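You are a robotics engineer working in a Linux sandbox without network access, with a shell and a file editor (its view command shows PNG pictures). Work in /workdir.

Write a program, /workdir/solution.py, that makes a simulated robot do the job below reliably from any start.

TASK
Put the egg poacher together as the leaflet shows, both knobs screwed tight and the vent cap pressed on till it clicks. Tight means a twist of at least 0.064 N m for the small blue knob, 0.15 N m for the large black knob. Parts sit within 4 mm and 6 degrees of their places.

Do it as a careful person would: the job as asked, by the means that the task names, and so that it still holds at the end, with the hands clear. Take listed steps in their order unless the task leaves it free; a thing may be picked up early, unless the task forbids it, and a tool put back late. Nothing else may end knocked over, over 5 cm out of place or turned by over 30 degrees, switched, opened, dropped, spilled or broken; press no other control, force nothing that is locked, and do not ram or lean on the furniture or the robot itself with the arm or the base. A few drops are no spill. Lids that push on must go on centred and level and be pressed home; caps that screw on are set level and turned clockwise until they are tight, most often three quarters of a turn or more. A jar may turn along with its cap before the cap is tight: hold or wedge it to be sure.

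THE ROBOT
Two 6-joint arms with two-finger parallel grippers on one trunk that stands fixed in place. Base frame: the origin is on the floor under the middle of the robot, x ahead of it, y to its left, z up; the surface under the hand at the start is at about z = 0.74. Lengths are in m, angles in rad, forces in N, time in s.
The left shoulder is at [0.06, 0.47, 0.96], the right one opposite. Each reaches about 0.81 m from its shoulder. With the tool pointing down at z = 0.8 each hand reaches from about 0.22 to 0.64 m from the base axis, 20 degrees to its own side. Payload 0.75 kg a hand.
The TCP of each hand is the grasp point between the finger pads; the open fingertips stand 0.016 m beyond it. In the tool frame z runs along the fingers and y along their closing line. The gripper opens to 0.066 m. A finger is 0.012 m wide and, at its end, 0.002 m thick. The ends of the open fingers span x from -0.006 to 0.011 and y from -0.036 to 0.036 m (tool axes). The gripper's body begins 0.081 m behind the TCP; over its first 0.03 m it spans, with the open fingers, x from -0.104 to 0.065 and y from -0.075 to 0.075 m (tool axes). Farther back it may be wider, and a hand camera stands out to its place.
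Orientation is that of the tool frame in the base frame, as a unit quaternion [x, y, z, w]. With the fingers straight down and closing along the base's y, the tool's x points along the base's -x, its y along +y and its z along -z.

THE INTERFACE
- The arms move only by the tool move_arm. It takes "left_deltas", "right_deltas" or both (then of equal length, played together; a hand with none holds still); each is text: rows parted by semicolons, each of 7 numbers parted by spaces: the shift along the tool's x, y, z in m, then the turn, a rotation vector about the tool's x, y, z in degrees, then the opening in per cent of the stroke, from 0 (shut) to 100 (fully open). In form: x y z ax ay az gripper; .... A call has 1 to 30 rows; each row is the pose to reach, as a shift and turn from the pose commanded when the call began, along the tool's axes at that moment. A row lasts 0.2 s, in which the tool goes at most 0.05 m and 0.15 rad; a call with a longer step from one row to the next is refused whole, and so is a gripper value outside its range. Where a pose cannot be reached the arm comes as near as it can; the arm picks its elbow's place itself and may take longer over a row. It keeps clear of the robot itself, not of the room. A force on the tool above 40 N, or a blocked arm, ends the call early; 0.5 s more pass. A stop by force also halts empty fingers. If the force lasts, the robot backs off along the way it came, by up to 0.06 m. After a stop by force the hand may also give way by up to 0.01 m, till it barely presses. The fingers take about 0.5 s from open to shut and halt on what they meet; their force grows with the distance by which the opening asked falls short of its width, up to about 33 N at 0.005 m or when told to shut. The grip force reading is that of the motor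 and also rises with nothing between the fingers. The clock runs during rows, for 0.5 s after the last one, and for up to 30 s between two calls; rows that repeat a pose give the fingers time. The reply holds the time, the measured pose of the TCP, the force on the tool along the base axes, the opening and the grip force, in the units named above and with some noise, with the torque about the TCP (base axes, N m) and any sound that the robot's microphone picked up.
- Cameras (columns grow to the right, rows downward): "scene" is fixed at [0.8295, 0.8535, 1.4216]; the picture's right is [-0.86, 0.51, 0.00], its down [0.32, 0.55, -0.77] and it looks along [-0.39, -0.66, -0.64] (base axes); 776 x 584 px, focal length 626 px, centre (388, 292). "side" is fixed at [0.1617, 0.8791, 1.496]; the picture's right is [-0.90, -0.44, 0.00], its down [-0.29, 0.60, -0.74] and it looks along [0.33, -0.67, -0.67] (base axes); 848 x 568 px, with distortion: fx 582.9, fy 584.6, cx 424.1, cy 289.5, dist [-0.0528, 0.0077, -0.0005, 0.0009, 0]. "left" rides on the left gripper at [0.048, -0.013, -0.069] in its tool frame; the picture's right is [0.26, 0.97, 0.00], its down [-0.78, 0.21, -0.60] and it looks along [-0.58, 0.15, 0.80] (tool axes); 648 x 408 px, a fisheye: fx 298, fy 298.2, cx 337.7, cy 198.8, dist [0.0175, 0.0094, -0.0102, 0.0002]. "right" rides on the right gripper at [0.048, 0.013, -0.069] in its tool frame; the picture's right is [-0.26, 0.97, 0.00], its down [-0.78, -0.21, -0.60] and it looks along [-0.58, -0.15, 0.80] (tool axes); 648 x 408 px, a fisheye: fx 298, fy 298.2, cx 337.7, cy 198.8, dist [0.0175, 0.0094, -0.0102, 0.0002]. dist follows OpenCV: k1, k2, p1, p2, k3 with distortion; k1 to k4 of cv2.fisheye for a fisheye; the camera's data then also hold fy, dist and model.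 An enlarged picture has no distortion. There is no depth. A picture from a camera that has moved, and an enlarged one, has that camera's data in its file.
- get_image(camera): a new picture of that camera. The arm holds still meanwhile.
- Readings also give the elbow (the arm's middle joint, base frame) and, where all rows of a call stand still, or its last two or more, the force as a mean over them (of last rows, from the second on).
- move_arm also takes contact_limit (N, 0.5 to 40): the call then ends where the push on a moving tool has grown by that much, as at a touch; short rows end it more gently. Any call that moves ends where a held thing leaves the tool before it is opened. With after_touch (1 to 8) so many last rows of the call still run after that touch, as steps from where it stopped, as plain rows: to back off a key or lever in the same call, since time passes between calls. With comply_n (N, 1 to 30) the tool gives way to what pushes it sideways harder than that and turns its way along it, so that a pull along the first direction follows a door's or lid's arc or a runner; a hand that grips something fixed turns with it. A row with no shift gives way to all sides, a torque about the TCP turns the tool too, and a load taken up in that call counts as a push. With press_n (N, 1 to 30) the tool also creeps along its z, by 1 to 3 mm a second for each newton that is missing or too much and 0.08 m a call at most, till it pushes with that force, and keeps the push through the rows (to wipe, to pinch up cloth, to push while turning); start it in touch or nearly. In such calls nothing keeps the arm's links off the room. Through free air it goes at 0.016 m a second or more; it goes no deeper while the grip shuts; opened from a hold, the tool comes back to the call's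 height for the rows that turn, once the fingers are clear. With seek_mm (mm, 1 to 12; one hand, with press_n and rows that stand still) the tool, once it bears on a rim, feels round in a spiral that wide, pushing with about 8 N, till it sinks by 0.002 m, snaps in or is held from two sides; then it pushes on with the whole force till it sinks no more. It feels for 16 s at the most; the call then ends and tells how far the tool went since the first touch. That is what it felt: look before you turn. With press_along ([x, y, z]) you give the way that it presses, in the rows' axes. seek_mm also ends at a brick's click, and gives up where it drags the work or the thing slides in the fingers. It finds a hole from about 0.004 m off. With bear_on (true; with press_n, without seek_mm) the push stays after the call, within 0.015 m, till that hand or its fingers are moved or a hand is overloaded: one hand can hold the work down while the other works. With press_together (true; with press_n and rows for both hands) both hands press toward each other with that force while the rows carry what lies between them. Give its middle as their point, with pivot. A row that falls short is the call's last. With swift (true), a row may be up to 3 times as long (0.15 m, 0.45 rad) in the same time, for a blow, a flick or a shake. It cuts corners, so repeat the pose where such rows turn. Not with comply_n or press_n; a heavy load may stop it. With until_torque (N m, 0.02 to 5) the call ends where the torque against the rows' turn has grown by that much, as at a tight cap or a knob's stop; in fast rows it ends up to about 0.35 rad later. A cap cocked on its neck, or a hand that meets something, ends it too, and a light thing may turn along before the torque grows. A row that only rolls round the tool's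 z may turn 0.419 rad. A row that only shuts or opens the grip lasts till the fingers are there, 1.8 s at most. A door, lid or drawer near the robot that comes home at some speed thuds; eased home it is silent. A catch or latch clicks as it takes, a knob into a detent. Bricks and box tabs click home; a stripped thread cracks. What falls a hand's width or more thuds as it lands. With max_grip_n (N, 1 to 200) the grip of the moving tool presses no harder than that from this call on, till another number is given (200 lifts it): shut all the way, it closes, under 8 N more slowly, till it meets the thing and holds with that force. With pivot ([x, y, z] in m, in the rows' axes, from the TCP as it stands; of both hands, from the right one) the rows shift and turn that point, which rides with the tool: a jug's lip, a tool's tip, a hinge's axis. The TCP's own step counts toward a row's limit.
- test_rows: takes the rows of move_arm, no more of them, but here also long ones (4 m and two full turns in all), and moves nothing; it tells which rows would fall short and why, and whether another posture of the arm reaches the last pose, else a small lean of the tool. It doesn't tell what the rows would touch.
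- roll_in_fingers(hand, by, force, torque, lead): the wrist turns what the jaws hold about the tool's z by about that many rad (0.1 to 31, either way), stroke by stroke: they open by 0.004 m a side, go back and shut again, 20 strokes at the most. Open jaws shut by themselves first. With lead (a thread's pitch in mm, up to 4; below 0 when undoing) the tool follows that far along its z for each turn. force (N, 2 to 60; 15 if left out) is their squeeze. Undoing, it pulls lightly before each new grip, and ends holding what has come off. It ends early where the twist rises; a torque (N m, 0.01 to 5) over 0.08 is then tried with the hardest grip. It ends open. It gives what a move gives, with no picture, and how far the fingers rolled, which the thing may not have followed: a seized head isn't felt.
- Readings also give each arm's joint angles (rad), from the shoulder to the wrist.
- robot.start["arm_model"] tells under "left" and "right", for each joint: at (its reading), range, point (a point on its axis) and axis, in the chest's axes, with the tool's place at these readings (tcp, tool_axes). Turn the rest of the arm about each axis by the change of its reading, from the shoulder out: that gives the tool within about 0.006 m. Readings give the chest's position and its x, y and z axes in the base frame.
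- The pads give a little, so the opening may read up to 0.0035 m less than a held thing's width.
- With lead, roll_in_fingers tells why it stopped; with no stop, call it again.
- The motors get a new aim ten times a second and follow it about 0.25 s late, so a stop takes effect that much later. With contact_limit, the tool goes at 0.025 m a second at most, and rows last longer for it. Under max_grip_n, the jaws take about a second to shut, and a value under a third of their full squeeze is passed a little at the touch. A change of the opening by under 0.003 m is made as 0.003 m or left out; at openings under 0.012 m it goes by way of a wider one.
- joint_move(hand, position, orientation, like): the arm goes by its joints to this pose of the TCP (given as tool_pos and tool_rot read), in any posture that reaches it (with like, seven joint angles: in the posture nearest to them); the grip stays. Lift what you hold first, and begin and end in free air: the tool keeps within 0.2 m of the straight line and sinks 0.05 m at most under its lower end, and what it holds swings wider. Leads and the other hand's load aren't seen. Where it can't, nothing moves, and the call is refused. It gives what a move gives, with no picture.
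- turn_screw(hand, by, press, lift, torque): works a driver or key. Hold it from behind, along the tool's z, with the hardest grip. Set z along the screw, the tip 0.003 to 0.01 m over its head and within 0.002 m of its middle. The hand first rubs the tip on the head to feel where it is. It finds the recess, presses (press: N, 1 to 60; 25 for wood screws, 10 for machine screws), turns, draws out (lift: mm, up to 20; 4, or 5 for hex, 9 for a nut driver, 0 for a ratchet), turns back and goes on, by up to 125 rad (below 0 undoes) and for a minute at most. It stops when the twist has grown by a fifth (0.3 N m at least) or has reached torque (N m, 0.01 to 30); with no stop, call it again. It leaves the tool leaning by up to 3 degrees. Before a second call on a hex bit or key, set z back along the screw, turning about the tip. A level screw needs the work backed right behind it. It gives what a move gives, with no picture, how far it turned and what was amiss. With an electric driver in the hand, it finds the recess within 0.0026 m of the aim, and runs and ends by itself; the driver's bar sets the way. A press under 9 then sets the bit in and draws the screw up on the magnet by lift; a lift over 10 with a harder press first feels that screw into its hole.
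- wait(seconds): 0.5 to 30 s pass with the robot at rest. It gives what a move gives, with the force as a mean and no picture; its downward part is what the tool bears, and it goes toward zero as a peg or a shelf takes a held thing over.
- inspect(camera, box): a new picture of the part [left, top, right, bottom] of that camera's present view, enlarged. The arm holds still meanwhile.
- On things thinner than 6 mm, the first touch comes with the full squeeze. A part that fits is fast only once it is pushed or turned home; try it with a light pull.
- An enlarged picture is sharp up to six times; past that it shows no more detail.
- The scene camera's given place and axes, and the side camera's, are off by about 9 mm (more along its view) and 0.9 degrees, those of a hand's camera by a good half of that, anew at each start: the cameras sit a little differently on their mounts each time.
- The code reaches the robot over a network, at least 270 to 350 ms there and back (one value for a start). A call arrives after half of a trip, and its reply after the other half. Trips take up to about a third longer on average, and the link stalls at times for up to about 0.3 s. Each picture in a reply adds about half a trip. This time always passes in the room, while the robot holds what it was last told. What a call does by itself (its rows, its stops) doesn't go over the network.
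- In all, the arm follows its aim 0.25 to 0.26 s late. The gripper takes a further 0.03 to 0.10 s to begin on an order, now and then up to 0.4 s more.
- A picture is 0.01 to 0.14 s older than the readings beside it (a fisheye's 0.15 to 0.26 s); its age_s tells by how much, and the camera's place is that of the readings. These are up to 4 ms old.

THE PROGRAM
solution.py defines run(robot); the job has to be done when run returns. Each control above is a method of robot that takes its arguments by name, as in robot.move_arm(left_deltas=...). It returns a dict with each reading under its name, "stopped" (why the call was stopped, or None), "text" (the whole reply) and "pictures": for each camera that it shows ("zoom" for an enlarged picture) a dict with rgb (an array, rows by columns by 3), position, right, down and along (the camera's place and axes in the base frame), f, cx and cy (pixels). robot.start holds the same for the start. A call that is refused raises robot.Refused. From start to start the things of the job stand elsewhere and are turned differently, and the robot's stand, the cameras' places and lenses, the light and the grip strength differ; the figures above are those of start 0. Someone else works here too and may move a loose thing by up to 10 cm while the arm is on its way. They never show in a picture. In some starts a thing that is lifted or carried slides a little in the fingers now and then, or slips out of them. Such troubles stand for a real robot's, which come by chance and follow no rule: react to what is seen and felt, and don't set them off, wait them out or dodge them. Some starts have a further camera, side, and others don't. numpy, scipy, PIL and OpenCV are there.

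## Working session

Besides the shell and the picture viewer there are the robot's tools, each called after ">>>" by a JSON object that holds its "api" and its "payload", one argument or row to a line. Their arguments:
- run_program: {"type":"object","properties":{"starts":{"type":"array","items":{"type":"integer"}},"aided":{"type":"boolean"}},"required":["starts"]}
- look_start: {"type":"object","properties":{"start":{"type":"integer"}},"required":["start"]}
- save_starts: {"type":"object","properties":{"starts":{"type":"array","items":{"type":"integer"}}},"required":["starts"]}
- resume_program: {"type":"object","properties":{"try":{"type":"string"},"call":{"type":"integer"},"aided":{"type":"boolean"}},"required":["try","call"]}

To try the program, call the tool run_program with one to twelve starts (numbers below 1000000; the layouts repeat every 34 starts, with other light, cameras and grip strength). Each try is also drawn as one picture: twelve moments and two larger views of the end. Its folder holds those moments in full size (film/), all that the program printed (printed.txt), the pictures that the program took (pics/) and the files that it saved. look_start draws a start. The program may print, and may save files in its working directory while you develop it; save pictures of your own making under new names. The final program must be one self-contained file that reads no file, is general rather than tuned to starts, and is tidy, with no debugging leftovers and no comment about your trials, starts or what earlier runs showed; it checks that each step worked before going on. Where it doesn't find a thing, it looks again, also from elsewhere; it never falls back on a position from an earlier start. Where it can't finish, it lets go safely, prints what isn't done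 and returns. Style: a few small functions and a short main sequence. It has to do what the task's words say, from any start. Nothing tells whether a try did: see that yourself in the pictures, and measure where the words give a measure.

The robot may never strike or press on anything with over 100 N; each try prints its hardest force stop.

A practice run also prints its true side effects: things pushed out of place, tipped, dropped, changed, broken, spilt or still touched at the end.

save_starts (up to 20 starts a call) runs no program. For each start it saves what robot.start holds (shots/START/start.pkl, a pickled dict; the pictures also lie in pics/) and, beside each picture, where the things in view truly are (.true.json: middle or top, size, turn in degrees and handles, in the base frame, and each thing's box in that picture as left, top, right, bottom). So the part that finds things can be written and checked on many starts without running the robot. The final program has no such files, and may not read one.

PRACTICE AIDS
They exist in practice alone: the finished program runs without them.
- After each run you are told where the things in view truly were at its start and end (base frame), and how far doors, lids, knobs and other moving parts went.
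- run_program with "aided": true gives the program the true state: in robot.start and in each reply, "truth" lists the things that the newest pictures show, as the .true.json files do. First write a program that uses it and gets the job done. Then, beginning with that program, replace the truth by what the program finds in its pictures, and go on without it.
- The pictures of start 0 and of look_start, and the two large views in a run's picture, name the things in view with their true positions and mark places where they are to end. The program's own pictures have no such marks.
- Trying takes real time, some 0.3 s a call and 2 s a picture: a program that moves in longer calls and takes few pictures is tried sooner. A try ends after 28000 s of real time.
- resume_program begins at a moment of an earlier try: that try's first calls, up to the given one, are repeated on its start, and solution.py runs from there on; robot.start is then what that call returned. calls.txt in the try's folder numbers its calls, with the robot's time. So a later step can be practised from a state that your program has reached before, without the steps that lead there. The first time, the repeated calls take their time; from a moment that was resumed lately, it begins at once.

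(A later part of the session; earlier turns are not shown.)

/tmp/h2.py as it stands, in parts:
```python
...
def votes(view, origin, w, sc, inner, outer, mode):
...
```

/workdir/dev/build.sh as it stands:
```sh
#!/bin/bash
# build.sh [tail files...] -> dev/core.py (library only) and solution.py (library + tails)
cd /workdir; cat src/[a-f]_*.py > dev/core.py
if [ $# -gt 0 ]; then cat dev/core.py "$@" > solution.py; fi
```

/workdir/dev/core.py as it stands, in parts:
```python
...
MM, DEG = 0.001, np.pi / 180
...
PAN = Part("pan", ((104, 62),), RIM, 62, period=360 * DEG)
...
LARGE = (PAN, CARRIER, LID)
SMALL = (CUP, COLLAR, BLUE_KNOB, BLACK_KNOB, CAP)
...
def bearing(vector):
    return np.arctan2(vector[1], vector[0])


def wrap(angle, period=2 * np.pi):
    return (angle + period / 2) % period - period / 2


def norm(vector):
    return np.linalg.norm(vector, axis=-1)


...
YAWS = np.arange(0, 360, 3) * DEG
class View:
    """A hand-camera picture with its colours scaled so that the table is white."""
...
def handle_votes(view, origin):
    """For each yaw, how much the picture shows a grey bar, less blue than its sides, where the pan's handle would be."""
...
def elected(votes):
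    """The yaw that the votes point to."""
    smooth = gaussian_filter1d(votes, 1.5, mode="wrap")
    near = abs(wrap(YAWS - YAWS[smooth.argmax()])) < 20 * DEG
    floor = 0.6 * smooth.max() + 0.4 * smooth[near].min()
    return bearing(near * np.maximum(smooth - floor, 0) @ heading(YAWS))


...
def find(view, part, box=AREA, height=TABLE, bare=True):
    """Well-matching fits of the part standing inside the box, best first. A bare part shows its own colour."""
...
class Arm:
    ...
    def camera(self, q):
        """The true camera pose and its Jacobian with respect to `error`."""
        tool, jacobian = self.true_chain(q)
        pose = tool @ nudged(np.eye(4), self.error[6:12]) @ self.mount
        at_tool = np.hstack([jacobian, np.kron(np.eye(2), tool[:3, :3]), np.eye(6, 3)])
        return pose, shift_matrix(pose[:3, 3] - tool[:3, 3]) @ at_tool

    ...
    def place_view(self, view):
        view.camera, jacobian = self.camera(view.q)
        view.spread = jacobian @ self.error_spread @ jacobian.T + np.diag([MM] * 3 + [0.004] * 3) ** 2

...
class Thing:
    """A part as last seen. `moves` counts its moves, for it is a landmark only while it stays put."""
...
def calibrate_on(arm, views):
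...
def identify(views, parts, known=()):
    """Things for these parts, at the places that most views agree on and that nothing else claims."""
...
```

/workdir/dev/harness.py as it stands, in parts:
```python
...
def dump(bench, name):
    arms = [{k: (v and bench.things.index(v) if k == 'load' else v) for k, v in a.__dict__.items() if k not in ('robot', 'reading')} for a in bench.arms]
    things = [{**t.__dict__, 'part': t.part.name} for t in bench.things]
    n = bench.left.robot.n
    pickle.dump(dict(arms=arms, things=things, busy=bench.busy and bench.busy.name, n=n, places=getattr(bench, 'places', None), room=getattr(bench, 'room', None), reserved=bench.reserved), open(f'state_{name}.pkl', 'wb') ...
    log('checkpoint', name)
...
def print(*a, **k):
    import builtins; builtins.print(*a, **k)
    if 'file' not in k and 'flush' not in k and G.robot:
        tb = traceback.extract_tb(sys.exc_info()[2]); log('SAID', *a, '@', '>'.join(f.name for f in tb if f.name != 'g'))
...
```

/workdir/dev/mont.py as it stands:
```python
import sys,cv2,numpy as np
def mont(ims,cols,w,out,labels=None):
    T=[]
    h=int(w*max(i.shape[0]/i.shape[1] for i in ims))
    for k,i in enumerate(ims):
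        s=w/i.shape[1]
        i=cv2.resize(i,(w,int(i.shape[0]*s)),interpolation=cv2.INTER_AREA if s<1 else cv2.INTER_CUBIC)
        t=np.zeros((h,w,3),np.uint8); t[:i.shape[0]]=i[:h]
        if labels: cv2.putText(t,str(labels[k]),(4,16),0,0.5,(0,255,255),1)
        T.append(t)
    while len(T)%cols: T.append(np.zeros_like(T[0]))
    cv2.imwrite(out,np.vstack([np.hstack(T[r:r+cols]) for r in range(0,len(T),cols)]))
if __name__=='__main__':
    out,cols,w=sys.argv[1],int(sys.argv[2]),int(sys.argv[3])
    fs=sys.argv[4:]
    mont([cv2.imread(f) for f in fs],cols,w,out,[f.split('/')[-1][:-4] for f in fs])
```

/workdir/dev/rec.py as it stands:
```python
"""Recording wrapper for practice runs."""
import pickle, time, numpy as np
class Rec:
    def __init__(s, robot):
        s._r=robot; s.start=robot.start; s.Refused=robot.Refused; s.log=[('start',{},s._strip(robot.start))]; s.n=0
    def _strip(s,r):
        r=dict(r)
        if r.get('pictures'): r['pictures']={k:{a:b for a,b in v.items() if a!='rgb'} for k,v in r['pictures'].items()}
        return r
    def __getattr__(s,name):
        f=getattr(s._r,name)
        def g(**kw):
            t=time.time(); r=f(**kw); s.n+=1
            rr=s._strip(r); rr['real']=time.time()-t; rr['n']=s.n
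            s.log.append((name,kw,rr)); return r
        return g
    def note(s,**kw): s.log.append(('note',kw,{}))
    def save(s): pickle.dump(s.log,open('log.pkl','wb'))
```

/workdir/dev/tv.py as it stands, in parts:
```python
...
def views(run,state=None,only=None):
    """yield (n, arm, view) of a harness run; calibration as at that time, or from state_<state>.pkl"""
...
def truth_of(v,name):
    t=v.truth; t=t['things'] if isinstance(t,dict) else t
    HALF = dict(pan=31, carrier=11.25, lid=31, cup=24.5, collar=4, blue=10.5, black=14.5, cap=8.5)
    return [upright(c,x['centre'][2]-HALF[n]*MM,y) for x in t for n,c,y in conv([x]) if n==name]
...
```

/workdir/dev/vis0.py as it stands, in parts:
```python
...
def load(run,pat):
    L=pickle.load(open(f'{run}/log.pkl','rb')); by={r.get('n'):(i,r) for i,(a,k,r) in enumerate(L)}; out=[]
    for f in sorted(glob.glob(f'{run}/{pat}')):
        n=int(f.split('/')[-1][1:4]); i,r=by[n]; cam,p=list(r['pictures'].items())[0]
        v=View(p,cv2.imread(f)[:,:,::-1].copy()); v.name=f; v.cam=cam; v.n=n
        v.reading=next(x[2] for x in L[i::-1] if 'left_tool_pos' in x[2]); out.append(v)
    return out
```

```bash
cd /workdir; cat /tmp/sv2.py; echo ------; cat dev/tv.py; echo -----; cat dev/harness.py
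```

```text
import sys; sys.path.insert(0,'/workdir/dev')
import core; from tv import *
run='runs/'+sys.argv[1]; n1=pickle.load(open(run+'/state_survey.pkl','rb'))['n']; V={}
for n,a,v in views(run,only=range(n1+1)): v.n=n; V.setdefault(a,[]).append(v)
for a,vs in V.items(): a.error=np.zeros(15); a.error_spread=np.linalg.inv(a.prior); [a.place_view(v) for v in vs]; calibrate_on(a,vs)
real=core.handle_votes
def spy(view,origin):
    r=real(view,origin); print(view.n,origin*1000,'best %d %.2f'%(YAWS[r.argmax()]/DEG,r.max()),'at75 %.2f at-35 %.2f'%(r[25],r[108]),end=' | '); return r
core.handle_votes=spy
th=identify(sum(V.values(),[]),[p for p in LARGE+SMALL for _ in range(p.count)])
print([(t.part.name,(t.xy*1000).round(),round(t.yaw/DEG)) for t in th if t.part in LARGE])
------
"""Offline helpers."""
import sys,pickle,glob,time; sys.path.insert(0,'/workdir/dev')
from core import *; from layouts import layout,conv; from mont import mont
np.set_printoptions(precision=1,suppress=True,linewidth=200)
P=dict(pan=PAN,carrier=CARRIER,lid=LID,cup=CUP,collar=COLLAR,blue=BLUE_KNOB,black=BLACK_KNOB,cap=CAP)
class Fake:
    def __init__(s,i): s.start=pickle.load(open(f'/workdir/shots/{i}/start.pkl','rb'))
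def canvas(v,s=1,mask=True):
    im=v.lens['rgb'][:,:,::-1].copy()
    if mask:
        e=cv2.morphologyEx(v.free,cv2.MORPH_GRADIENT,np.ones((2,2)))>0; im[e]=(160,0,160)
    return cv2.resize(im,None,fx=s,fy=s,interpolation=cv2.INTER_CUBIC)
def dots(im,v,X,col=(0,0,255),s=1):
    for u in v.pixels(X):
        x,y=int(round((u[0]+.5)*s-.5)),int(round((u[1]+.5)*s-.5))
        if 0<=x<im.shape[1] and 0<=y<im.shape[0]: im[y:y+2,x:x+2]=col
def show(im,v,part,pose,col=(0,0,255),s=1,txt=None):
    dots(im,v,apply(pose,outline(part,v,pose)[0]),col,s)
    if txt: u=(v.pixels(pose[:3,3])*s).astype(int); cv2.putText(im,txt,(int(u[0]),int(u[1])),0,.45,col,1)
def replay(run,start):
    """yield (arm, picture) for the hand pictures of an old-format run"""
    L=pickle.load(open(f'{run}/log.pkl','rb')); r=Fake(start); A={h:Arm(r,h) for h in('left','right')}; last=None
    for h,a in A.items(): a.calibrate_mount(r.start['pictures'][h])
    for name,k,rep in L[1:]:
        if 'left_tool_pos' in rep: last=rep
        if name=='get_image' and k['camera'] in A:
            f=glob.glob(f"{run}/i{rep['n']:03d}.png")
            if f:
                a=A[k['camera']]; a.take_in(last); p=dict(rep['pictures'][k['camera']]); p['rgb']=cv2.imread(f[0])[:,:,::-1].copy(); yield a,p,rep['n']
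def views(run,state=None,only=None):
    """yield (n, arm, view) of a harness run; calibration as at that time, or from state_<state>.pkl"""
    L=pickle.load(open(f'{run}/log.pkl','rb')); s=int(run.rstrip('/').split('start')[-1].split('_')[0])
    r=Fake(s%34); 
    if 'arm_model' in L[0][2]:
        for h in('left','right'): L[0][2]['pictures'][h]['rgb']=r.start['pictures'][h]['rgb']
        r.start=L[0][2]
    A={h:Arm(r,h) for h in('left','right')}; S=state and pickle.load(open(state if '/' in state else f'{run}/state_{state}.pkl','rb'))
    for i,(name,k,rep) in enumerate(L):
        if name=='note' and 'view' in k and (only is None or k['view'] in only):
            i-=L[i-1][0]=='wait'; a=A[k['arm']]; p=dict(L[i-1][2]['pictures'][a.name]); p['rgb']=cv2.imread(f"{run}/i{k['view']:04d}.png")[:,:,::-1].copy()
            a.error,a.error_spread,a.mount,a.white=k['error'],k['spread'],k['mount'],k['white']
            if S:
                d=[x for x in S['arms'] if x['name']==a.name][0]; a.error,a.error_spread=d['error'],d['error_spread']
            a.q=k['q']; a.reading={a.name+'_opening':k['opening']}
            v=a.view_of(p); v.truth=L[i-1][2].get('truth'); v.tool=a.tool
            yield k['view'],a,v
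def truth_of(v,name):
    t=v.truth; t=t['things'] if isinstance(t,dict) else t
    HALF = dict(pan=31, carrier=11.25, lid=31, cup=24.5, collar=4, blue=10.5, black=14.5, cap=8.5)
    return [upright(c,x['centre'][2]-HALF[n]*MM,y) for x in t for n,c,y in conv([x]) if n==name]
def sheet(ims,cols=2,width=648,out='/tmp/o.png'):
    import subprocess; fs=[]
    for name,im in ims: f=f'/tmp/_{name}.png'; cv2.imwrite(f,im); fs.append(f)
    subprocess.run(['python3','/workdir/dev/mont.py',out,str(cols),str(width)]+fs)
def pics(run,ns): return [(f'{run[-3:]}_{n}',cv2.imread(f'/workdir/runs/{run}/i{n:04d}.png')) for n in ns]
PARTS={p.name:p for p in P.values()}
def thaw(r,run='020'):
    v=View({**r['lens'],'rgb':cv2.imread(f"/workdir/runs/{r.get('run',run)}_start{r['s']}/i{r['n']:04d}.png")[:,:,::-1].copy()},r['white'])
    v.free=np.unpackbits(r['free'])[:408*648].reshape(408,648).copy(); v.camera,v.spread,v.tool=r['camera'],r['spread'],r['tool']
    if r['load']: v.hide_part(PARTS[r['load'][0]],r['tool']@r['load'][1])
    return v
def crop(v,point,size,out=120):
    c=v.pixels(point); s=size*v.lens['f']/norm(point-v.camera[:3,3]); k=2*s/out
    M=np.array([[k,0,c[0]-s],[0,k,c[1]-s]])
    return cv2.warpAffine(v.lens['rgb'][:,:,::-1],M,(out,out),flags=cv2.INTER_CUBIC|cv2.WARP_INVERSE_MAP),lambda X:(v.pixels(X)-(c-s))/k
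def grid(ims,cols,out='/tmp/o.png'):
    ims=ims+[0*ims[0]]*(-len(ims)%cols); cv2.imwrite(out,np.vstack([np.hstack(ims[i:i+cols]) for i in range(0,len(ims),cols)]))
def calls(run,a,b,rows=False):
    L=pickle.load(open(f'/workdir/runs/{run}/log.pkl','rb')); r=Fake(0); r.start={**L[0][2],'pictures':{h:{**L[0][2]['pictures'][h],'rgb':r.start['pictures'][h]['rgb']} for h in('left','right')}}
    for name,k,rep in L:
        if name=='move_arm' and a<=rep.get('n',0)<=b:
            h='left' if 'left_deltas' in k else 'right'; R=np.array([x.split() for x in k[h+'_deltas'].split(';')],float)
            q=np.array(rep[h+'_joint angles'])[JOINTS]
            print(rep['n'],h[0],len(R),'rows to',R[-1,:3]*1000,R[-1,3:6].round(),'%.0f'%R[-1,6],'pos',np.array(rep[h+'_tool_pos'])*1000-[0,0,740],'q',' '.join('%.2f'%x for x in q),'F',np.round(rep[h+'_force']).astype(int),'STOP' if rep['stopped'] else '', 'swift' if k.get('swift') else '')
            if rows: print(R[:,:6]*[1000,1000,1000,1,1,1])
-----


# ---------------------------------------------------------------- dev harness
import sys, pickle, traceback, time
sys.path.insert(0, '/workdir/dev')
from rec import Rec
from layouts import conv, layout, SHORT as LONG
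np.set_printoptions(precision=1, suppress=True, linewidth=200)
SHORT = dict(pan=PAN, carrier=CARRIER, lid=LID, cup=CUP, collar=COLLAR, blue=BLUE_KNOB, black=BLACK_KNOB, cap=CAP)
_look = Arm.look
def look_and_save(self):
    view = _look(self)
    n = self.robot.n
    cv2.imwrite(f'i{n:04d}.png', view.lens['rgb'][:, :, ::-1])
    self.robot.note(view=n, arm=self.name, q=view.q, opening=view.opening, error=self.error.copy(), spread=self.error_spread.copy(), mount=self.mount, white=self.white)
    return view
Arm.look = look_and_save
def say(robot, *a): print(f'[{robot.n}]', *a, flush=True)
def dump(bench, name):
    arms = [{k: (v and bench.things.index(v) if k == 'load' else v) for k, v in a.__dict__.items() if k not in ('robot', 'reading')} for a in bench.arms]
    things = [{**t.__dict__, 'part': t.part.name} for t in bench.things]
    n = bench.left.robot.n
    pickle.dump(dict(arms=arms, things=things, busy=bench.busy and bench.busy.name, n=n, places=getattr(bench, 'places', None), room=getattr(bench, 'room', None), reserved=bench.reserved), open(f'state_{name}.pkl', 'wb'))
    log('checkpoint', name)
def restore(robot, name):
    import glob
    S = [(pickle.load(open(f, 'rb')), f) for f in sorted(glob.glob(f'/workdir/runs/*/state_{name}.pkl'), reverse=True)]
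    s, f = min(S, key=lambda s: round(sum(abs(a['q'] - np.array(robot.start[a['name'] + '_joint angles'])[JOINTS]).sum() for a in s[0]['arms']), 3))
    print('restored', f, s['n']); bench = Bench.__new__(Bench); arms = []
    reply = robot.wait(seconds=0.5); robot.n = s['n'] + 1
    for d in s['arms']:
        a = Arm.__new__(Arm); a.__dict__.update(d); a.robot = robot; a.reading = reply; arms.append(a)
    bench.left, bench.right = bench.arms = tuple(arms); parts = {p.name: p for p in (*SHORT.values(), VENT)}
    bench.things = [Thing(**{k: v for k, v in {**t, 'part': parts[t['part']]}.items() if k in Thing.__dataclass_fields__}) for t in s['things']]
    bench.busy = {a.name: a for a in arms}.get(s['busy']); bench.witness = None
    bench.places, bench.room, bench.reserved = s.get('places'), s.get('room'), s.get('reserved')
    for a in arms: a.load = None if a.load is None else bench.things[a.load]
    G.bench = bench
    return bench
def true_things(robot):
    t = robot.start['truth']; t = t['things'] if isinstance(t, dict) else t
    return [Thing(SHORT[n], upright(c, TABLE, y)) for n, c, y in conv(t) if n in SHORT]
def guarded(robot, main):
    G.robot = robot = Rec(robot)
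    try: main(robot)
    except Exception: traceback.print_exc(file=sys.stdout)
    finally: robot.save()
def tr(robot, reply=None):
    """short truth from a fresh look"""
    t = (reply or robot.get_image(camera='scene')).get('truth'); t = t['things'] if isinstance(t, dict) else t
    return t
def brief(things, *names):
    return ' | '.join(f"{t['name'].split()[-1]} {np.array(t['centre']) * 1000} y{t['yaw']} t{t['tilt']}" for t in things if any(n in t['name'] for n in names))
def force(arm): return np.array(arm.reading.get(arm.name + '_mean force', arm.read('force')))
class G: robot = None; bench = None; quiet = False
NAME = {v: k for k, v in SHORT.items()}
HALF = dict(pan=31, carrier=11.25, lid=31, cup=24.5, collar=4, blue=10.5, black=14.5, cap=8.5)
def truth_now():
    out = {}
    for _, _, r in G.robot.log[::-1][:60]:
        for t in r.get('truth') or []:
            if LONG.get(t['name']) in SHORT and (LONG[t['name']] not in out or out[LONG[t['name']]][0] is r): out.setdefault(LONG[t['name']], [r]).append(t)
    return {k: v[1:] for k, v in out.items()}
NAME[VENT] = 'vent'
def true_of(part, xy):
    if part is VENT:
        t = true_of(LID, xy); return t and (t[0] + 56 * heading(np.radians(t[1])), t[1], t[2])
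    ts = truth_now().get(NAME[part])
    if not ts: return None
    t = min(ts, key=lambda t: norm(conv([t])[0][1] - xy)); n, c, y = conv([t])[0]
    return np.r_[c * 1000, t['centre'][2] * 1000 - 740 - HALF[n]], t['yaw'], t['tilt']
def vs_truth(part, pose):
    t = true_of(part, pose[:2, 3])
    if t is None: return ''
    o = f"err {(pose[:3, 3] - TABLE * UP) * 1000 - t[0]}"
    if part.period: o += ' yaw %.0f' % np.degrees(wrap(bearing(pose[:, 0]) - t[1] * DEG, part.period))
    return o + (f' TILT {t[2]}' if t[2] > 1 else '')
def vs_seat(part, xy):
    base, radius, height, _ = SEATS[part]; t, b = true_of(part, xy), true_of(base, xy)
    if t is None or b is None: return ''
    turns = [b[1] + 45 + 90 * k for k in range(4)] if part is CUP else [b[1]]
    turn = min(turns, key=lambda a: norm(t[0] - b[0] - radius * heading(np.radians(a))))
    o = f"TRUE off seat {t[0] - b[0] - radius * heading(np.radians(turn)) - height * UP} tilt {t[2]}"
    return o + (' yaw %.0f' % np.degrees(wrap((t[1] - turn) * DEG, part.period)) if part.period else '')
def extra(arm):
    return ' '.join(l for l in arm.reading['text'].split('\n') if not l.startswith(('left_', 'right_', 'time_s', 'chest', 'truth', 'left joints', 'right joints', 'stops so')))[:330]
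def log(*a):
    with open('log.txt', 'a') as f: print(f'[{G.robot.n}]', *a, file=f)
    if str(a[0]).startswith(('TROUBLE', 'GAVE', 'DONE', 'CRASH')): print(f'[{G.robot.n}]', *a, flush=True)
def wrapped(name, after, owner=None):
    f = getattr(owner, name) if owner else globals()[name]
    def g(*a, **k):
        r = f(*a, **k)
        try: after(r, *a, **k)
        except Exception: traceback.print_exc(file=sys.stdout)
        return r
    setattr(owner, name, g) if owner else globals().__setitem__(name, g)
G.fits = []
def remember(r, *a, **k): G.fit = r; G.fits = G.fits[-5:] + [r]
wrapped('fit_edges', remember)
_update = Thing.update
def update(self, view, fit): G.used = fit; _update(self, view, fit)
Thing.update = update
_examine = examine
def examine(bench, thing, *a):
    G.robot.note(examine=bench.things.index(thing), things=[(t.part.name, t.pose.copy(), t.level, t.fitted) for t in bench.things]); return _examine(bench, thing, *a)
def after_sight(ok, bench, arm, thing, view, slack, least=0):
    f = G.used if ok else G.fit
    log(' sight', arm.name[0], thing.part.name, 'slack %.0f' % (slack * 1000), ok, 'm %.2f s %.2f' % (f.match, f.shown), vs_truth(thing.part, thing.pose), 'votes %.2f' % np.max(thing.votes) if thing.part.period else '')
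wrapped('sight', after_sight)
_measure = measure_load
def measure_load(arm, view):
    before = arm.held; G.robot.note(load=arm.load.part.name, held=arm.held); G.fits = []; r = _measure(arm, view)
    if not G.fits: G.fits = [fit_part(view, LID, arm.tool @ arm.held, MM)]
    f = G.fits[0]
    log(' load', arm.name[0], arm.load.part.name, 'open %.1f' % (1000 * arm.read('opening')), 'm', '/'.join('%.2f' % f.match for f in G.fits), 's %.2f' % f.shown, 'change', twist_between(before, inverse(arm.tool) @ f.pose if arm.load.part is LID else arm.held) * [1000, 1000, 1000, 57, 57, 57], vs_truth(arm.load.part, arm.tool @ arm.held)); return r
wrapped('pick', lambda arm, bench, thing, choose: log('PICKED', arm.name, thing.part.name, 'lean %.0f' % np.degrees(np.arccos(min(1, -arm.tool[2, 2])))))
def after_offer(seat, bench, arm):
    log('OFFERED', arm.load.part.name, 'believed', (arm.tool @ arm.held - seat)[:3, 3] * 1000, vs_seat(arm.load.part, seat[:2, 3])); G.seat = seat; G.part = arm.load.part
wrapped('offer', after_offer)
def state(arm):
    part = arm.load.part
    if G.seat is None or G.part is not part: return vs_truth(part, arm.tool @ arm.held)
    return f"bel {(arm.tool @ arm.held - G.seat)[:3, 3] * 1000} {vs_seat(part, G.seat[:2, 3])} F {force(arm).round()} op {1000 * arm.read('opening'):.1f}"
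G.seat = None
wrapped('stir', lambda r, arm, m, w: log('  stir', w, state(arm)), Arm)
wrapped('bear', lambda r, arm, n: arm.load and log('  bear', n, state(arm)), Arm)
wrapped('descend', lambda r, arm, seat: log('  descended', state(arm)))
wrapped('release', lambda r, arm: arm.load and log('  released', state(arm)))
wrapped('set_aside', lambda r, bench, thing: log('SET ASIDE', thing.part.name, thing.xy * 1000, vs_truth(thing.part, thing.pose)))
wrapped('locate', lambda r, bench, thing, views, least: log('POSTURE', thing.part.name, r, 'level %.0f' % ((thing.level - TABLE) * 1000), 'tilt %.0f head %.0f' % (np.degrees(np.arccos(thing.pose[2, 2].clip(-1, 1))), np.degrees(bearing(thing.pose[:, 2]))), 'middle', apply(thing.pose, thing.part.height * MM / 2 * UP) * 1000, 'TRUE', [(np.array(t['centre']) * 1000, t['tilt']) for t in truth_now().get(NAME[thing.part], [])]))
wrapped('note_fall', lambda r, bench, arm: log('FELL', arm.load.part.name, arm.load.pose[:3, 3] * 1000, vs_truth(arm.load.part, arm.load.pose)))
wrapped('drag_pan', lambda r, bench, pan: log('DRAGGED', pan.xy * 1000, vs_truth(PAN, pan.pose)))
def after_install(r, bench, thing):
    log('INSTALLED', thing.part.name, vs_seat(thing.part, thing.xy), 't %.0f' % bench.busy.reading['time_s']); G.seat = None; dump(bench, f'{NAME[thing.part]}{sum(t.fitted for t in bench.things)}')
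wrapped('install', after_install)
_take = Arm.take_in
def take_in(self, reply):
    _take(self, reply)
    if G.robot and extra(self).strip() and not G.quiet: log('  !', extra(self)[:200])
Arm.take_in = take_in
def which(robot):
    pan = [x for x in conv(robot.start['truth']) if x[0] in ('pan', 'carrier', 'lid')]
    return min(range(34), key=lambda i: sum(norm(c - x[1]) for n, c, y in layout(i) for x in pan if x[0] == n))
def angles(arm, knob):
    k, b, p = (true_of(x, knob.xy) for x in (knob.part, SEATS[knob.part][0], PAN))
    return 'q6 %.0f lag %.0f Tz %.2f Fz %.0f op %.1f knob %.0f base %.0f pan %.0f z %.1f hand %s' % (np.degrees(arm.q @ arm.clockwise), 1000 * (arm.command - arm.q) @ arm.clockwise, arm.read('ft_torque')[2], force(arm)[2], 1000 * arm.read('opening'), k[1], b[1], p[1], k[0][2] - b[0][2] - SEATS[knob.part][2], (arm.tool[:3, 3] - TABLE * UP) * 1000 - k[0]) + (f' TILT {b[2]}' if b[2] > 1 else '')
def after_glide(r, arm, change, rows, **o):
    if rows == 30:
        knob = arm.load or min((t for t in G.bench.things if t.part in TWISTS), key=lambda t: norm(t.pose[:3, 3] - arm.tool[:3, 3]))
        log('  turned %.0f' % np.degrees(change @ arm.clockwise), o, 'free' if r else 'STOP', angles(arm, knob))
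wrapped('glide', after_glide, Arm)
def whole(bench):
    return ' ; '.join(f"{NAME[t.part]} {vs_seat(t.part, t.xy)[14:]}" for t in bench.stack if t.part not in (PAN, VENT)) + f" ; pan {true_of(PAN, WORK)[0][:2]}"
def after_square(r, bench, knob):
    log('FASTENED', whole(bench)); dump(bench, 'fastened_' + NAME[knob.part])
wrapped('fasten', after_square)
def after_skew(r, bench, knob):
    b, p = (true_of(x, knob.xy) for x in (SEATS[knob.part][0], PAN))
    log('SKEW believed %.1f true %.0f' % (np.degrees(r), np.degrees(wrap((b[1] - p[1]) * DEG, SEATS[knob.part][0].period))), 'pan', vs_truth(PAN, bench[PAN].pose), 'votes %.2f %.2f' % (np.max(bench[PAN].votes), np.max(bench[SEATS[knob.part][0]].votes)))
wrapped('skew', after_skew)
wrapped('start_thread', lambda r, bench, arm, seat: log('CAUGHT' if r else 'MISSED', off(arm, bench[SEATS[arm.load.part][0]].pose)[:2] * 1000, state(arm)))
wrapped('lower', lambda r, bench, arm, seat: log('DOWN' if r else 'MISSED', state(arm)))
wrapped('sink', lambda r, arm, n: arm.load or log('  pressed', n, 'F', force(arm).round(), vs_seat(CAP, arm.tool[:2, 3]), 'tip', (apply(arm.tool, np.array([3.5, 0, 15.8]) * MM) - G.bench[CAP].pose[:3, 3]) * 1000))
wrapped('press_home', lambda r, bench, cap: log('PRESSED', vs_seat(CAP, cap.xy)))
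wrapped('screw_tight', lambda r, bench, knob: (log('TIGHT', angles(bench.busy, knob)), dump(bench, 'tight_' + NAME[knob.part])))
wrapped('survey', lambda r, bench: (dump(bench, 'survey'), [log('  ', t.part.name, vs_truth(t.part, t.pose)) for t in bench.things]))
wrapped('bring_pan', lambda r, bench, pan: dump(bench, 'dragged'))
_init = Bench.__init__
def bench_init(self, robot): _init(self, robot); G.bench = self
Bench.__init__ = bench_init
def print(*a, **k):
    import builtins; builtins.print(*a, **k)
    if 'file' not in k and 'flush' not in k and G.robot:
        tb = traceback.extract_tb(sys.exc_info()[2]); log('SAID', *a, '@', '>'.join(f.name for f in tb if f.name != 'g'))
_on_stud = on_stud
def on_stud(bench, arm):
    seen, real = [], globals()['off']
    def spy(a, pose):
        r = real(a, pose); part = a.load.part
        t, b, p = (true_of(x, pose[:2, 3]) for x in (part, SEATS[part][0], PAN))
        seen.append((r[:2] * 1000, t and b and t[0] - b[0] - SEATS[part][2] * UP, p and p[0][:2], a.tool[:2, 3] * 1000)); return r
    globals()['off'] = spy
    try: ok = _on_stud(bench, arm)
    finally: globals()['off'] = real
    log('ONSTUD', ok, *(f'bel {s[0]} true {s[1]} pan {s[2]} hand {s[3]} |' for s in seen))
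    if not ok and all(s[1] is not None and norm(s[1][:2]) < 1.2 and s[1][2] < 7 for s in seen):
        log('OVERRIDE'); return True
    return ok
```

```bash
cd /workdir; export OMP_NUM_THREADS=1; bash dev/build.sh; cat > /tmp/sv3.py <<'EOF'
import sys; sys.path.insert(0,'/workdir/dev')
import core; from tv import *
run='runs/'+sys.argv[1]; n1=pickle.load(open(run+'/state_survey.pkl','rb'))['n']; V={}
for n,a,v in views(run,only=range(n1+1)): v.n=n; V.setdefault(a,[]).append(v)
for a,vs in V.items(): a.error=np.zeros(15); a.error_spread=np.linalg.inv(a.prior); [a.place_view(v) for v in vs]; calibrate_on(a,vs)
real=core.Thing.vote
def vote(self,view):
    real(self,view)
    if self.part is PAN: print(view.n,self.xy*1000,'yaw %.0f'%(self.yaw/DEG),'max %.2f at %d'%(self.votes.max(),YAWS[self.votes.argmax()]/DEG))
core.Thing.vote=vote
th=identify(sum(V.values(),[]),[p for p in LARGE+SMALL for _ in range(p.count)])
print([(t.part.name,(t.xy*1000).round(),round(t.yaw/DEG)) for t in th if t.part in LARGE])
p=[t for t in th if t.part is PAN][0]; print((p.votes*100).round())
print(truth_of(list(V.values())[0][0],'pan'))
EOF
python3 /tmp/sv3.py 025_start186; grep -n "pan" runs/025_start186/log.txt | head -12
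```

```text
28 [ 429.3 -135.4] yaw -25 max 0.07 at 294
10 [ 430.7 -134.4] yaw -25 max 0.07 at 294
36 [ 429.6 -135.1] yaw 152 max 0.34 at 324
34 [ 429.3 -134.9] yaw 152 max 0.35 at 324
32 [ 428.5 -134.9] yaw 75 max 0.51 at 324
28 [ 429.3 -135.4] yaw -25 max 0.07 at 294
10 [ 430.7 -134.4] yaw -25 max 0.07 at 294
36 [ 429.6 -135.1] yaw 152 max 0.34 at 324
34 [ 429.3 -134.9] yaw 152 max 0.35 at 324
32 [ 428.5 -134.9] yaw 75 max 0.51 at 324
28 [ 429.3 -135.4] yaw -25 max 0.07 at 294
10 [ 430.7 -134.4] yaw -25 max 0.07 at 294
36 [ 429.6 -135.1] yaw 152 max 0.34 at 324
34 [ 429.3 -134.9] yaw 152 max 0.35 at 324
32 [ 428.5 -134.9] yaw 75 max 0.51 at 324
28 [ 429.3 -135.4] yaw -25 max 0.07 at 294
10 [ 430.7 -134.4] yaw -25 max 0.07 at 294
36 [ 429.6 -135.1] yaw 152 max 0.34 at 324
34 [ 429.3 -134.9] yaw 152 max 0.35 at 324
32 [ 428.5 -134.9] yaw 75 max 0.51 at 324
28 [ 429.3 -135.4] yaw -25 max 0.07 at 294
10 [ 430.7 -134.4] yaw -25 max 0.07 at 294
36 [ 429.6 -135.1] yaw 152 max 0.34 at 324
34 [ 429.3 -134.9] yaw 152 max 0.35 at 324
32 [ 428.5 -134.9] yaw 75 max 0.51 at 324
[('carrier', array([539., 125.]), 109), ('pan', array([ 429., -135.]), 75), ('lid', array([ 502., -327.]), -116)]
[-44. -50. -48. -43. -47. -43. -47. -47. -53. -61. -57. -57. -42. -45. -45. -27. -24. -20. -23. -27. -16. -18. -12. -10.  -4. -10.  -4.  -7.  -9. -18. -40. -35. -27. -31. -34. -30. -26. -30. -33.
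 -32. -26. -23. -21. -15. -14. -17. -20. -22. -21. -22. -21. -20. -19. -19. -20. -23. -27. -26. -29. -27. -28. -31. -36. -36. -31. -35. -30. -34. -37. -35. -35. -37. -41. -38. -31. -31. -33. -35.
 -36. -38. -38. -29. -21. -26. -43. -61. -71. -31. -35. -31. -56. -52. -51. -57. -53. -51. -39. -31. -46. -61. -51. -30.  -8. -33. -65. -78. -71. -39.  51.  -9. -84. -94. -67. -39. -44. -44. -50.
 -45. -45. -43.]
[array([[ 0.8,  0.6,  0. ,  0.4],
       [-0.6,  0.8,  0. , -0.1],
       [ 0. ,  0. ,  1. ,  0.7],
       [ 0. ,  0. ,  0. ,  1. ]])]
10:[42]    pan err [ 0.3 -2.3  1.4] yaw 110
23:[67]  sight r pan slack 30 True m 0.88 s 0.77 err [ 0.5 -2.5  0.4] yaw 112 votes 0.96
24:[73]  sight r pan slack 60 True m 0.93 s 0.78 err [ 1.1 -1.9  0.6] yaw 114 votes 0.02
27:[81]  sight l pan slack 6 True m 0.93 s 0.78 err [ 2.  -3.4  0.7] yaw 114 votes 0.02
28:[88]  sight l pan slack 6 True m 0.82 s 0.82 err [ 1.6 -2.9  0.8] yaw 114 votes -0.27
46:[128]  sight l pan slack 3 False m 0.05 s 0.34 err [ 5.8 -4.3  0. ] yaw 113 votes 0.02
55:[147]  sight l pan slack 3 True m 0.84 s 0.39 err [ 1.7 -3.3  0.5] yaw 113 votes 0.02
58:[157]  sight l pan slack 3 True m 0.81 s 0.38 err [ 1.9 -3.5  0.6] yaw 113 votes 0.02
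66:[166]   turned 325 {'until_torque': 0.1} free q6 163 lag 6 Tz 0.03 Fz 9 op 22.3 knob 124 base -102 pan -36 z 6.2 hand [ 3.3 -2.1 23.2]
69:[174]  sight l pan slack 3 True m 0.89 s 0.38 err [ 2.5 -3.9  0.5] yaw 113 votes 0.02
72:[181]  sight l pan slack 3 True m 0.90 s 0.38 err [ 1.9 -4.1  0.5] yaw 113 votes 0.02
74:[182] ONSTUD True bel [ 0.3 -0.3] true [0.  0.  6.2] pan [310.   31.4] hand [312.8  27.1] | bel [ 0.3 -0.3] true [0.  0.  6.2] pan [311.   31.4] hand [313.3  27.2] |
```

```bash
cd /workdir; export OMP_NUM_THREADS=1; ls runs | tr '\n' ' '; cat /tmp/pv.py; df -h /workdir | tail -1
```

```text
003_start8 004_start0 005_start0 006_start13 006_start2 006_start24 006_start8 007_start0 007_start1 008_start0 008_start1 009_start0 009_start1 009_start10 009_start14 009_start17 009_start21 009_start23 009_start27 009_start3 009_start30 009_start33 009_start5 010_start0 010_start10 011_start0 012_start0 013_start0 014_start0 015_start0 016_start0 017_start0 017_start1 017_start10 017_start13 017_start16 017_start2 017_start21 017_start23 017_start27 017_start30 017_start32 017_start5 018_start0 018_start1 018_start10 018_start13 018_start16 018_start2 018_start21 018_start23 018_start27 018_start30 018_start32 018_start5 019_start0 019_start1 019_start10 019_start13 019_start16 019_start2 019_start21 019_start23 019_start32 019_start5 020_start105 020_start109 020_start111 020_start114 020_start117 020_start119 020_start122 020_start124 020_start128 020_start129 020_start132 020_start133 021_start140 021_start142 021_start144 021_start147 021_start150 021_start154 021_start155 021_start160 021_start161 021_start164 021_start165 021_start169 022_start170 022_start171 022_start172 022_start174 022_start175 022_start180 022_start181 022_start183 022_start186 022_start191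 022_start193 022_start202 023_start0 024_start1 025_start186 025_start191 025_start205 025_start206 025_start207 025_start209 025_start211 025_start212 025_start213 025_start214 025_start216 025_start217 import sys; sys.path.insert(0,'/workdir/dev')
from tv import *
run='runs/'+sys.argv[1]; ims=[]
for n,a,v in views(run,state='survey',only=range(0,int(sys.argv[2]))):
    fs=find(v,PAN); t=truth_of(v,'pan')
    if not fs: continue
    f=fs[0]; near=min(1,.25/f.distance)**2; vo=handle_votes(v,f.pose[:3,3])*near
    ty=bearing(t[0][:,0]) if t else 0; k=int(round(ty/DEG/3))%120
    print(n,a.name,'xy',f.xy*1000,'m %.2f d %.2f'%(f.match,f.distance),'best %d %.2f'%(YAWS[vo.argmax()]/DEG,vo.max()),'true %d %.2f'%(ty/DEG,vo[k]),'at75 %.2f'%vo[25])
    im=canvas(v,mask=False); cv2.putText(im,str(n),(5,20),0,.7,(0,0,255),2)
    for yaw,col in ((ty,(0,255,0)),(75*DEG,(0,0,255))): dots(im,v,f.pose[:3,3]+np.array([[x,0,40] for x in range(130,240,8)])*MM@rot(-yaw*UP),col)
    ims.append(cv2.resize(im,None,fx=.75,fy=.75,interpolation=cv2.INTER_AREA))
grid(ims[:12],3)
/dev/vda        252G  7.0G   75G   9% /
```

```bash
cd /workdir; export OMP_NUM_THREADS=1; cat > /tmp/hv_collect.py <<'EOF'
# collect, for every view that shows the pan, the raw per-sample ridge evidence of the handle
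import sys; sys.path.insert(0,'/workdir/dev')
import core,os; from tv import *
out=[]
runs=sorted(glob.glob('runs/02[0125]_start*'))[int(sys.argv[1])::2]
for run in runs:
    try:
        n1=pickle.load(open(run+'/state_survey.pkl','rb'))['n']; V={}
        for n,a,v in views(run,only=range(n1+1)): v.n=n; V.setdefault(a,[]).append(v)
        for a,vs in V.items(): a.error=np.zeros(15); a.error_spread=np.linalg.inv(a.prior); [a.place_view(v) for v in vs]; calibrate_on(a,vs)
        for v in sum(V.values(),[]):
            t=truth_of(v,'pan')
            if not t: continue
            for f in find(v,PAN):
                if norm(f.xy-t[0][:2,3])<.025:
                    v.lens={k:x for k,x in v.lens.items() if k!='rgb'}
                    out.append(dict(run=run,n=v.n,origin=f.pose[:3,3],yaw=bearing(t[0][:,0]),camera=v.camera,lens=v.lens,free=np.packbits(v.free),white=[a for a,vs in V.items() if v in vs][0].white))
        print(run,len(out),flush=True)
    except Exception as e: print(run,'ERR',repr(e))
pickle.dump(out,open(f'/tmp/hv{sys.argv[1]}.pkl','wb'))
EOF
(python3 /tmp/hv_collect.py 0 > /tmp/hv0.txt & python3 /tmp/hv_collect.py 1 > /tmp/hv1.txt; wait); tail -n 30 /tmp/hv0.txt /tmp/hv1.txt | tr '\n' ';'
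```

```text
==> /tmp/hv0.txt <==;runs/020_start105 5;runs/020_start111 10;runs/020_start117 15;runs/020_start122 19;runs/020_start128 23;runs/020_start132 27;runs/021_start140 31;runs/021_start144 37;runs/021_start150 41;runs/021_start155 44;runs/021_start161 50;runs/021_start165 54;runs/022_start170 60;runs/022_start172 65;runs/022_start175 70;runs/022_start181 74;runs/022_start186 79;runs/022_start193 84;runs/025_start186 89;runs/025_start205 94;runs/025_start207 98;runs/025_start211 103;runs/025_start213 107;runs/025_start216 112;;==> /tmp/hv1.txt <==;runs/020_start109 5;runs/020_start114 10;runs/020_start119 16;runs/020_start124 24;runs/020_start129 28;runs/020_start133 32;runs/021_start142 37;runs/021_start147 41;runs/021_start154 47;runs/021_start160 52;runs/021_start164 57;runs/021_start169 60;runs/022_start171 65;runs/022_start174 69;runs/022_start180 73;runs/022_start183 80;runs/022_start191 85;runs/022_start202 89;runs/025_start191 94;runs/025_start206 99;runs/025_start209 103;runs/025_start212 109;runs/025_start214 113;runs/025_start217 119;
```

```bash
cd /workdir; export OMP_NUM_THREADS=1; cat > /tmp/hv_eval.py <<'EOF'
import sys; sys.path.insert(0,'/workdir/dev')
import core,os; from tv import *
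D=pickle.load(open('/tmp/hv0.pkl','rb'))+pickle.load(open('/tmp/hv1.pkl','rb'))
def mk(r):
    v=View({**r['lens'],'rgb':cv2.imread(f"{r['run']}/i{r['n']:04d}.png")[:,:,::-1].copy()},r['white'])
    v.free=np.unpackbits(r['free'])[:408*648].reshape(408,648).copy(); v.camera=r['camera']; return v
def raw(view,origin,sub=(-1,0,1)):
    R=[]
    for s in sub:
        core.YAWS=YAWS+s*DEG; R.append(core.handle_votes(view,origin))
    core.YAWS=YAWS
    return np.array(R)
if __name__=='__main__':
    for r in D:
        v=mk(r); r['near']=min(1,.25/norm(r['origin']-v.camera[:3,3]))**2; r['raw']=raw(v,r['origin'])
    pickle.dump(D,open('/tmp/hvraw.pkl','wb'))
EOF
python3 /tmp/hv_eval.py; cat > /tmp/hv2.py <<'EOF'
import sys; sys.path.insert(0,'/workdir/dev')
from tv import *
D=pickle.load(open('/tmp/hvraw.pkl','rb')); runs=sorted({r['run'] for r in D})
F=dict(old=lambda R:R[1],clip1=lambda R:R[1].clip(-.1),clip0=lambda R:R[1].clip(0),clip05=lambda R:R[1].clip(-.05),sub=lambda R:R.max(0).clip(-.1),sub05=lambda R:R.max(0).clip(-.05),mf=lambda R:maximum_filter1d(R[1],3,mode='wrap').clip(-.1),mean=lambda R:R.clip(-.05).mean(0))
for name,f in F.items():
    E,M=[],[]
    for run in runs:
        rs=[r for r in D if r['run']==run]; vo=sum(f(r['raw'])*r['near'] for r in rs); ty=rs[0]['yaw']
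        E.append(np.degrees(wrap(elected(vo)-ty))); sm=gaussian_filter1d(vo,1.5,mode='wrap'); near=abs(wrap(YAWS-ty))<15*DEG
        M.append((sm[near].max(),sm[~near].max()))
    E,M=np.array(E),np.array(M); o=np.argsort(M[:,0]-M[:,1])[:4]
    print(name,'bad',[(runs[i][5:],round(E[i])) for i in np.where(abs(E)>5)[0]],'rms %.2f'%np.sqrt(np.mean(E[abs(E)<5]**2)),'max %.1f'%abs(E[abs(E)<5]).max(),'worst',[(runs[i][14:],'%.2f/%.2f'%tuple(M[i])) for i in o])
EOF
python3 /tmp/hv2.py
```

```text
old bad [('022_start186', 109), ('025_start186', 110)] rms 0.82 max 1.5 worst [('186', '-0.21/-0.08'), ('186', '-0.19/-0.08'), ('133', '0.06/-0.01'), ('140', '0.06/-0.01')]
clip1 bad [] rms 0.45 max 0.9 worst [('186', '0.06/-0.04'), ('186', '0.07/-0.04'), ('124', '0.12/-0.14'), ('122', '0.23/-0.04')]
clip0 bad [] rms 0.46 max 1.3 worst [('186', '0.15/0.06'), ('186', '0.17/0.05'), ('124', '0.18/0.00'), ('122', '0.26/0.00')]
clip05 bad [] rms 0.45 max 1.1 worst [('186', '0.10/0.00'), ('186', '0.12/-0.02'), ('124', '0.15/-0.07'), ('122', '0.24/-0.02')]
sub bad [] rms 0.60 max 1.0 worst [('122', '0.29/-0.00'), ('186', '0.30/-0.00'), ('124', '0.21/-0.10'), ('193', '0.28/-0.03')]
sub05 bad [] rms 0.58 max 1.0 worst [('186', '0.32/0.03'), ('124', '0.24/-0.05'), ('122', '0.30/0.01'), ('186', '0.33/0.02')]
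mf bad [] rms 0.51 max 1.1 worst [('186', '0.33/0.11'), ('186', '0.36/0.06'), ('124', '0.33/-0.09'), ('122', '0.41/-0.04')]
mean bad [] rms 0.50 max 0.9 worst [('186', '0.17/-0.00'), ('186', '0.18/-0.01'), ('124', '0.15/-0.07'), ('122', '0.23/-0.01')]
```

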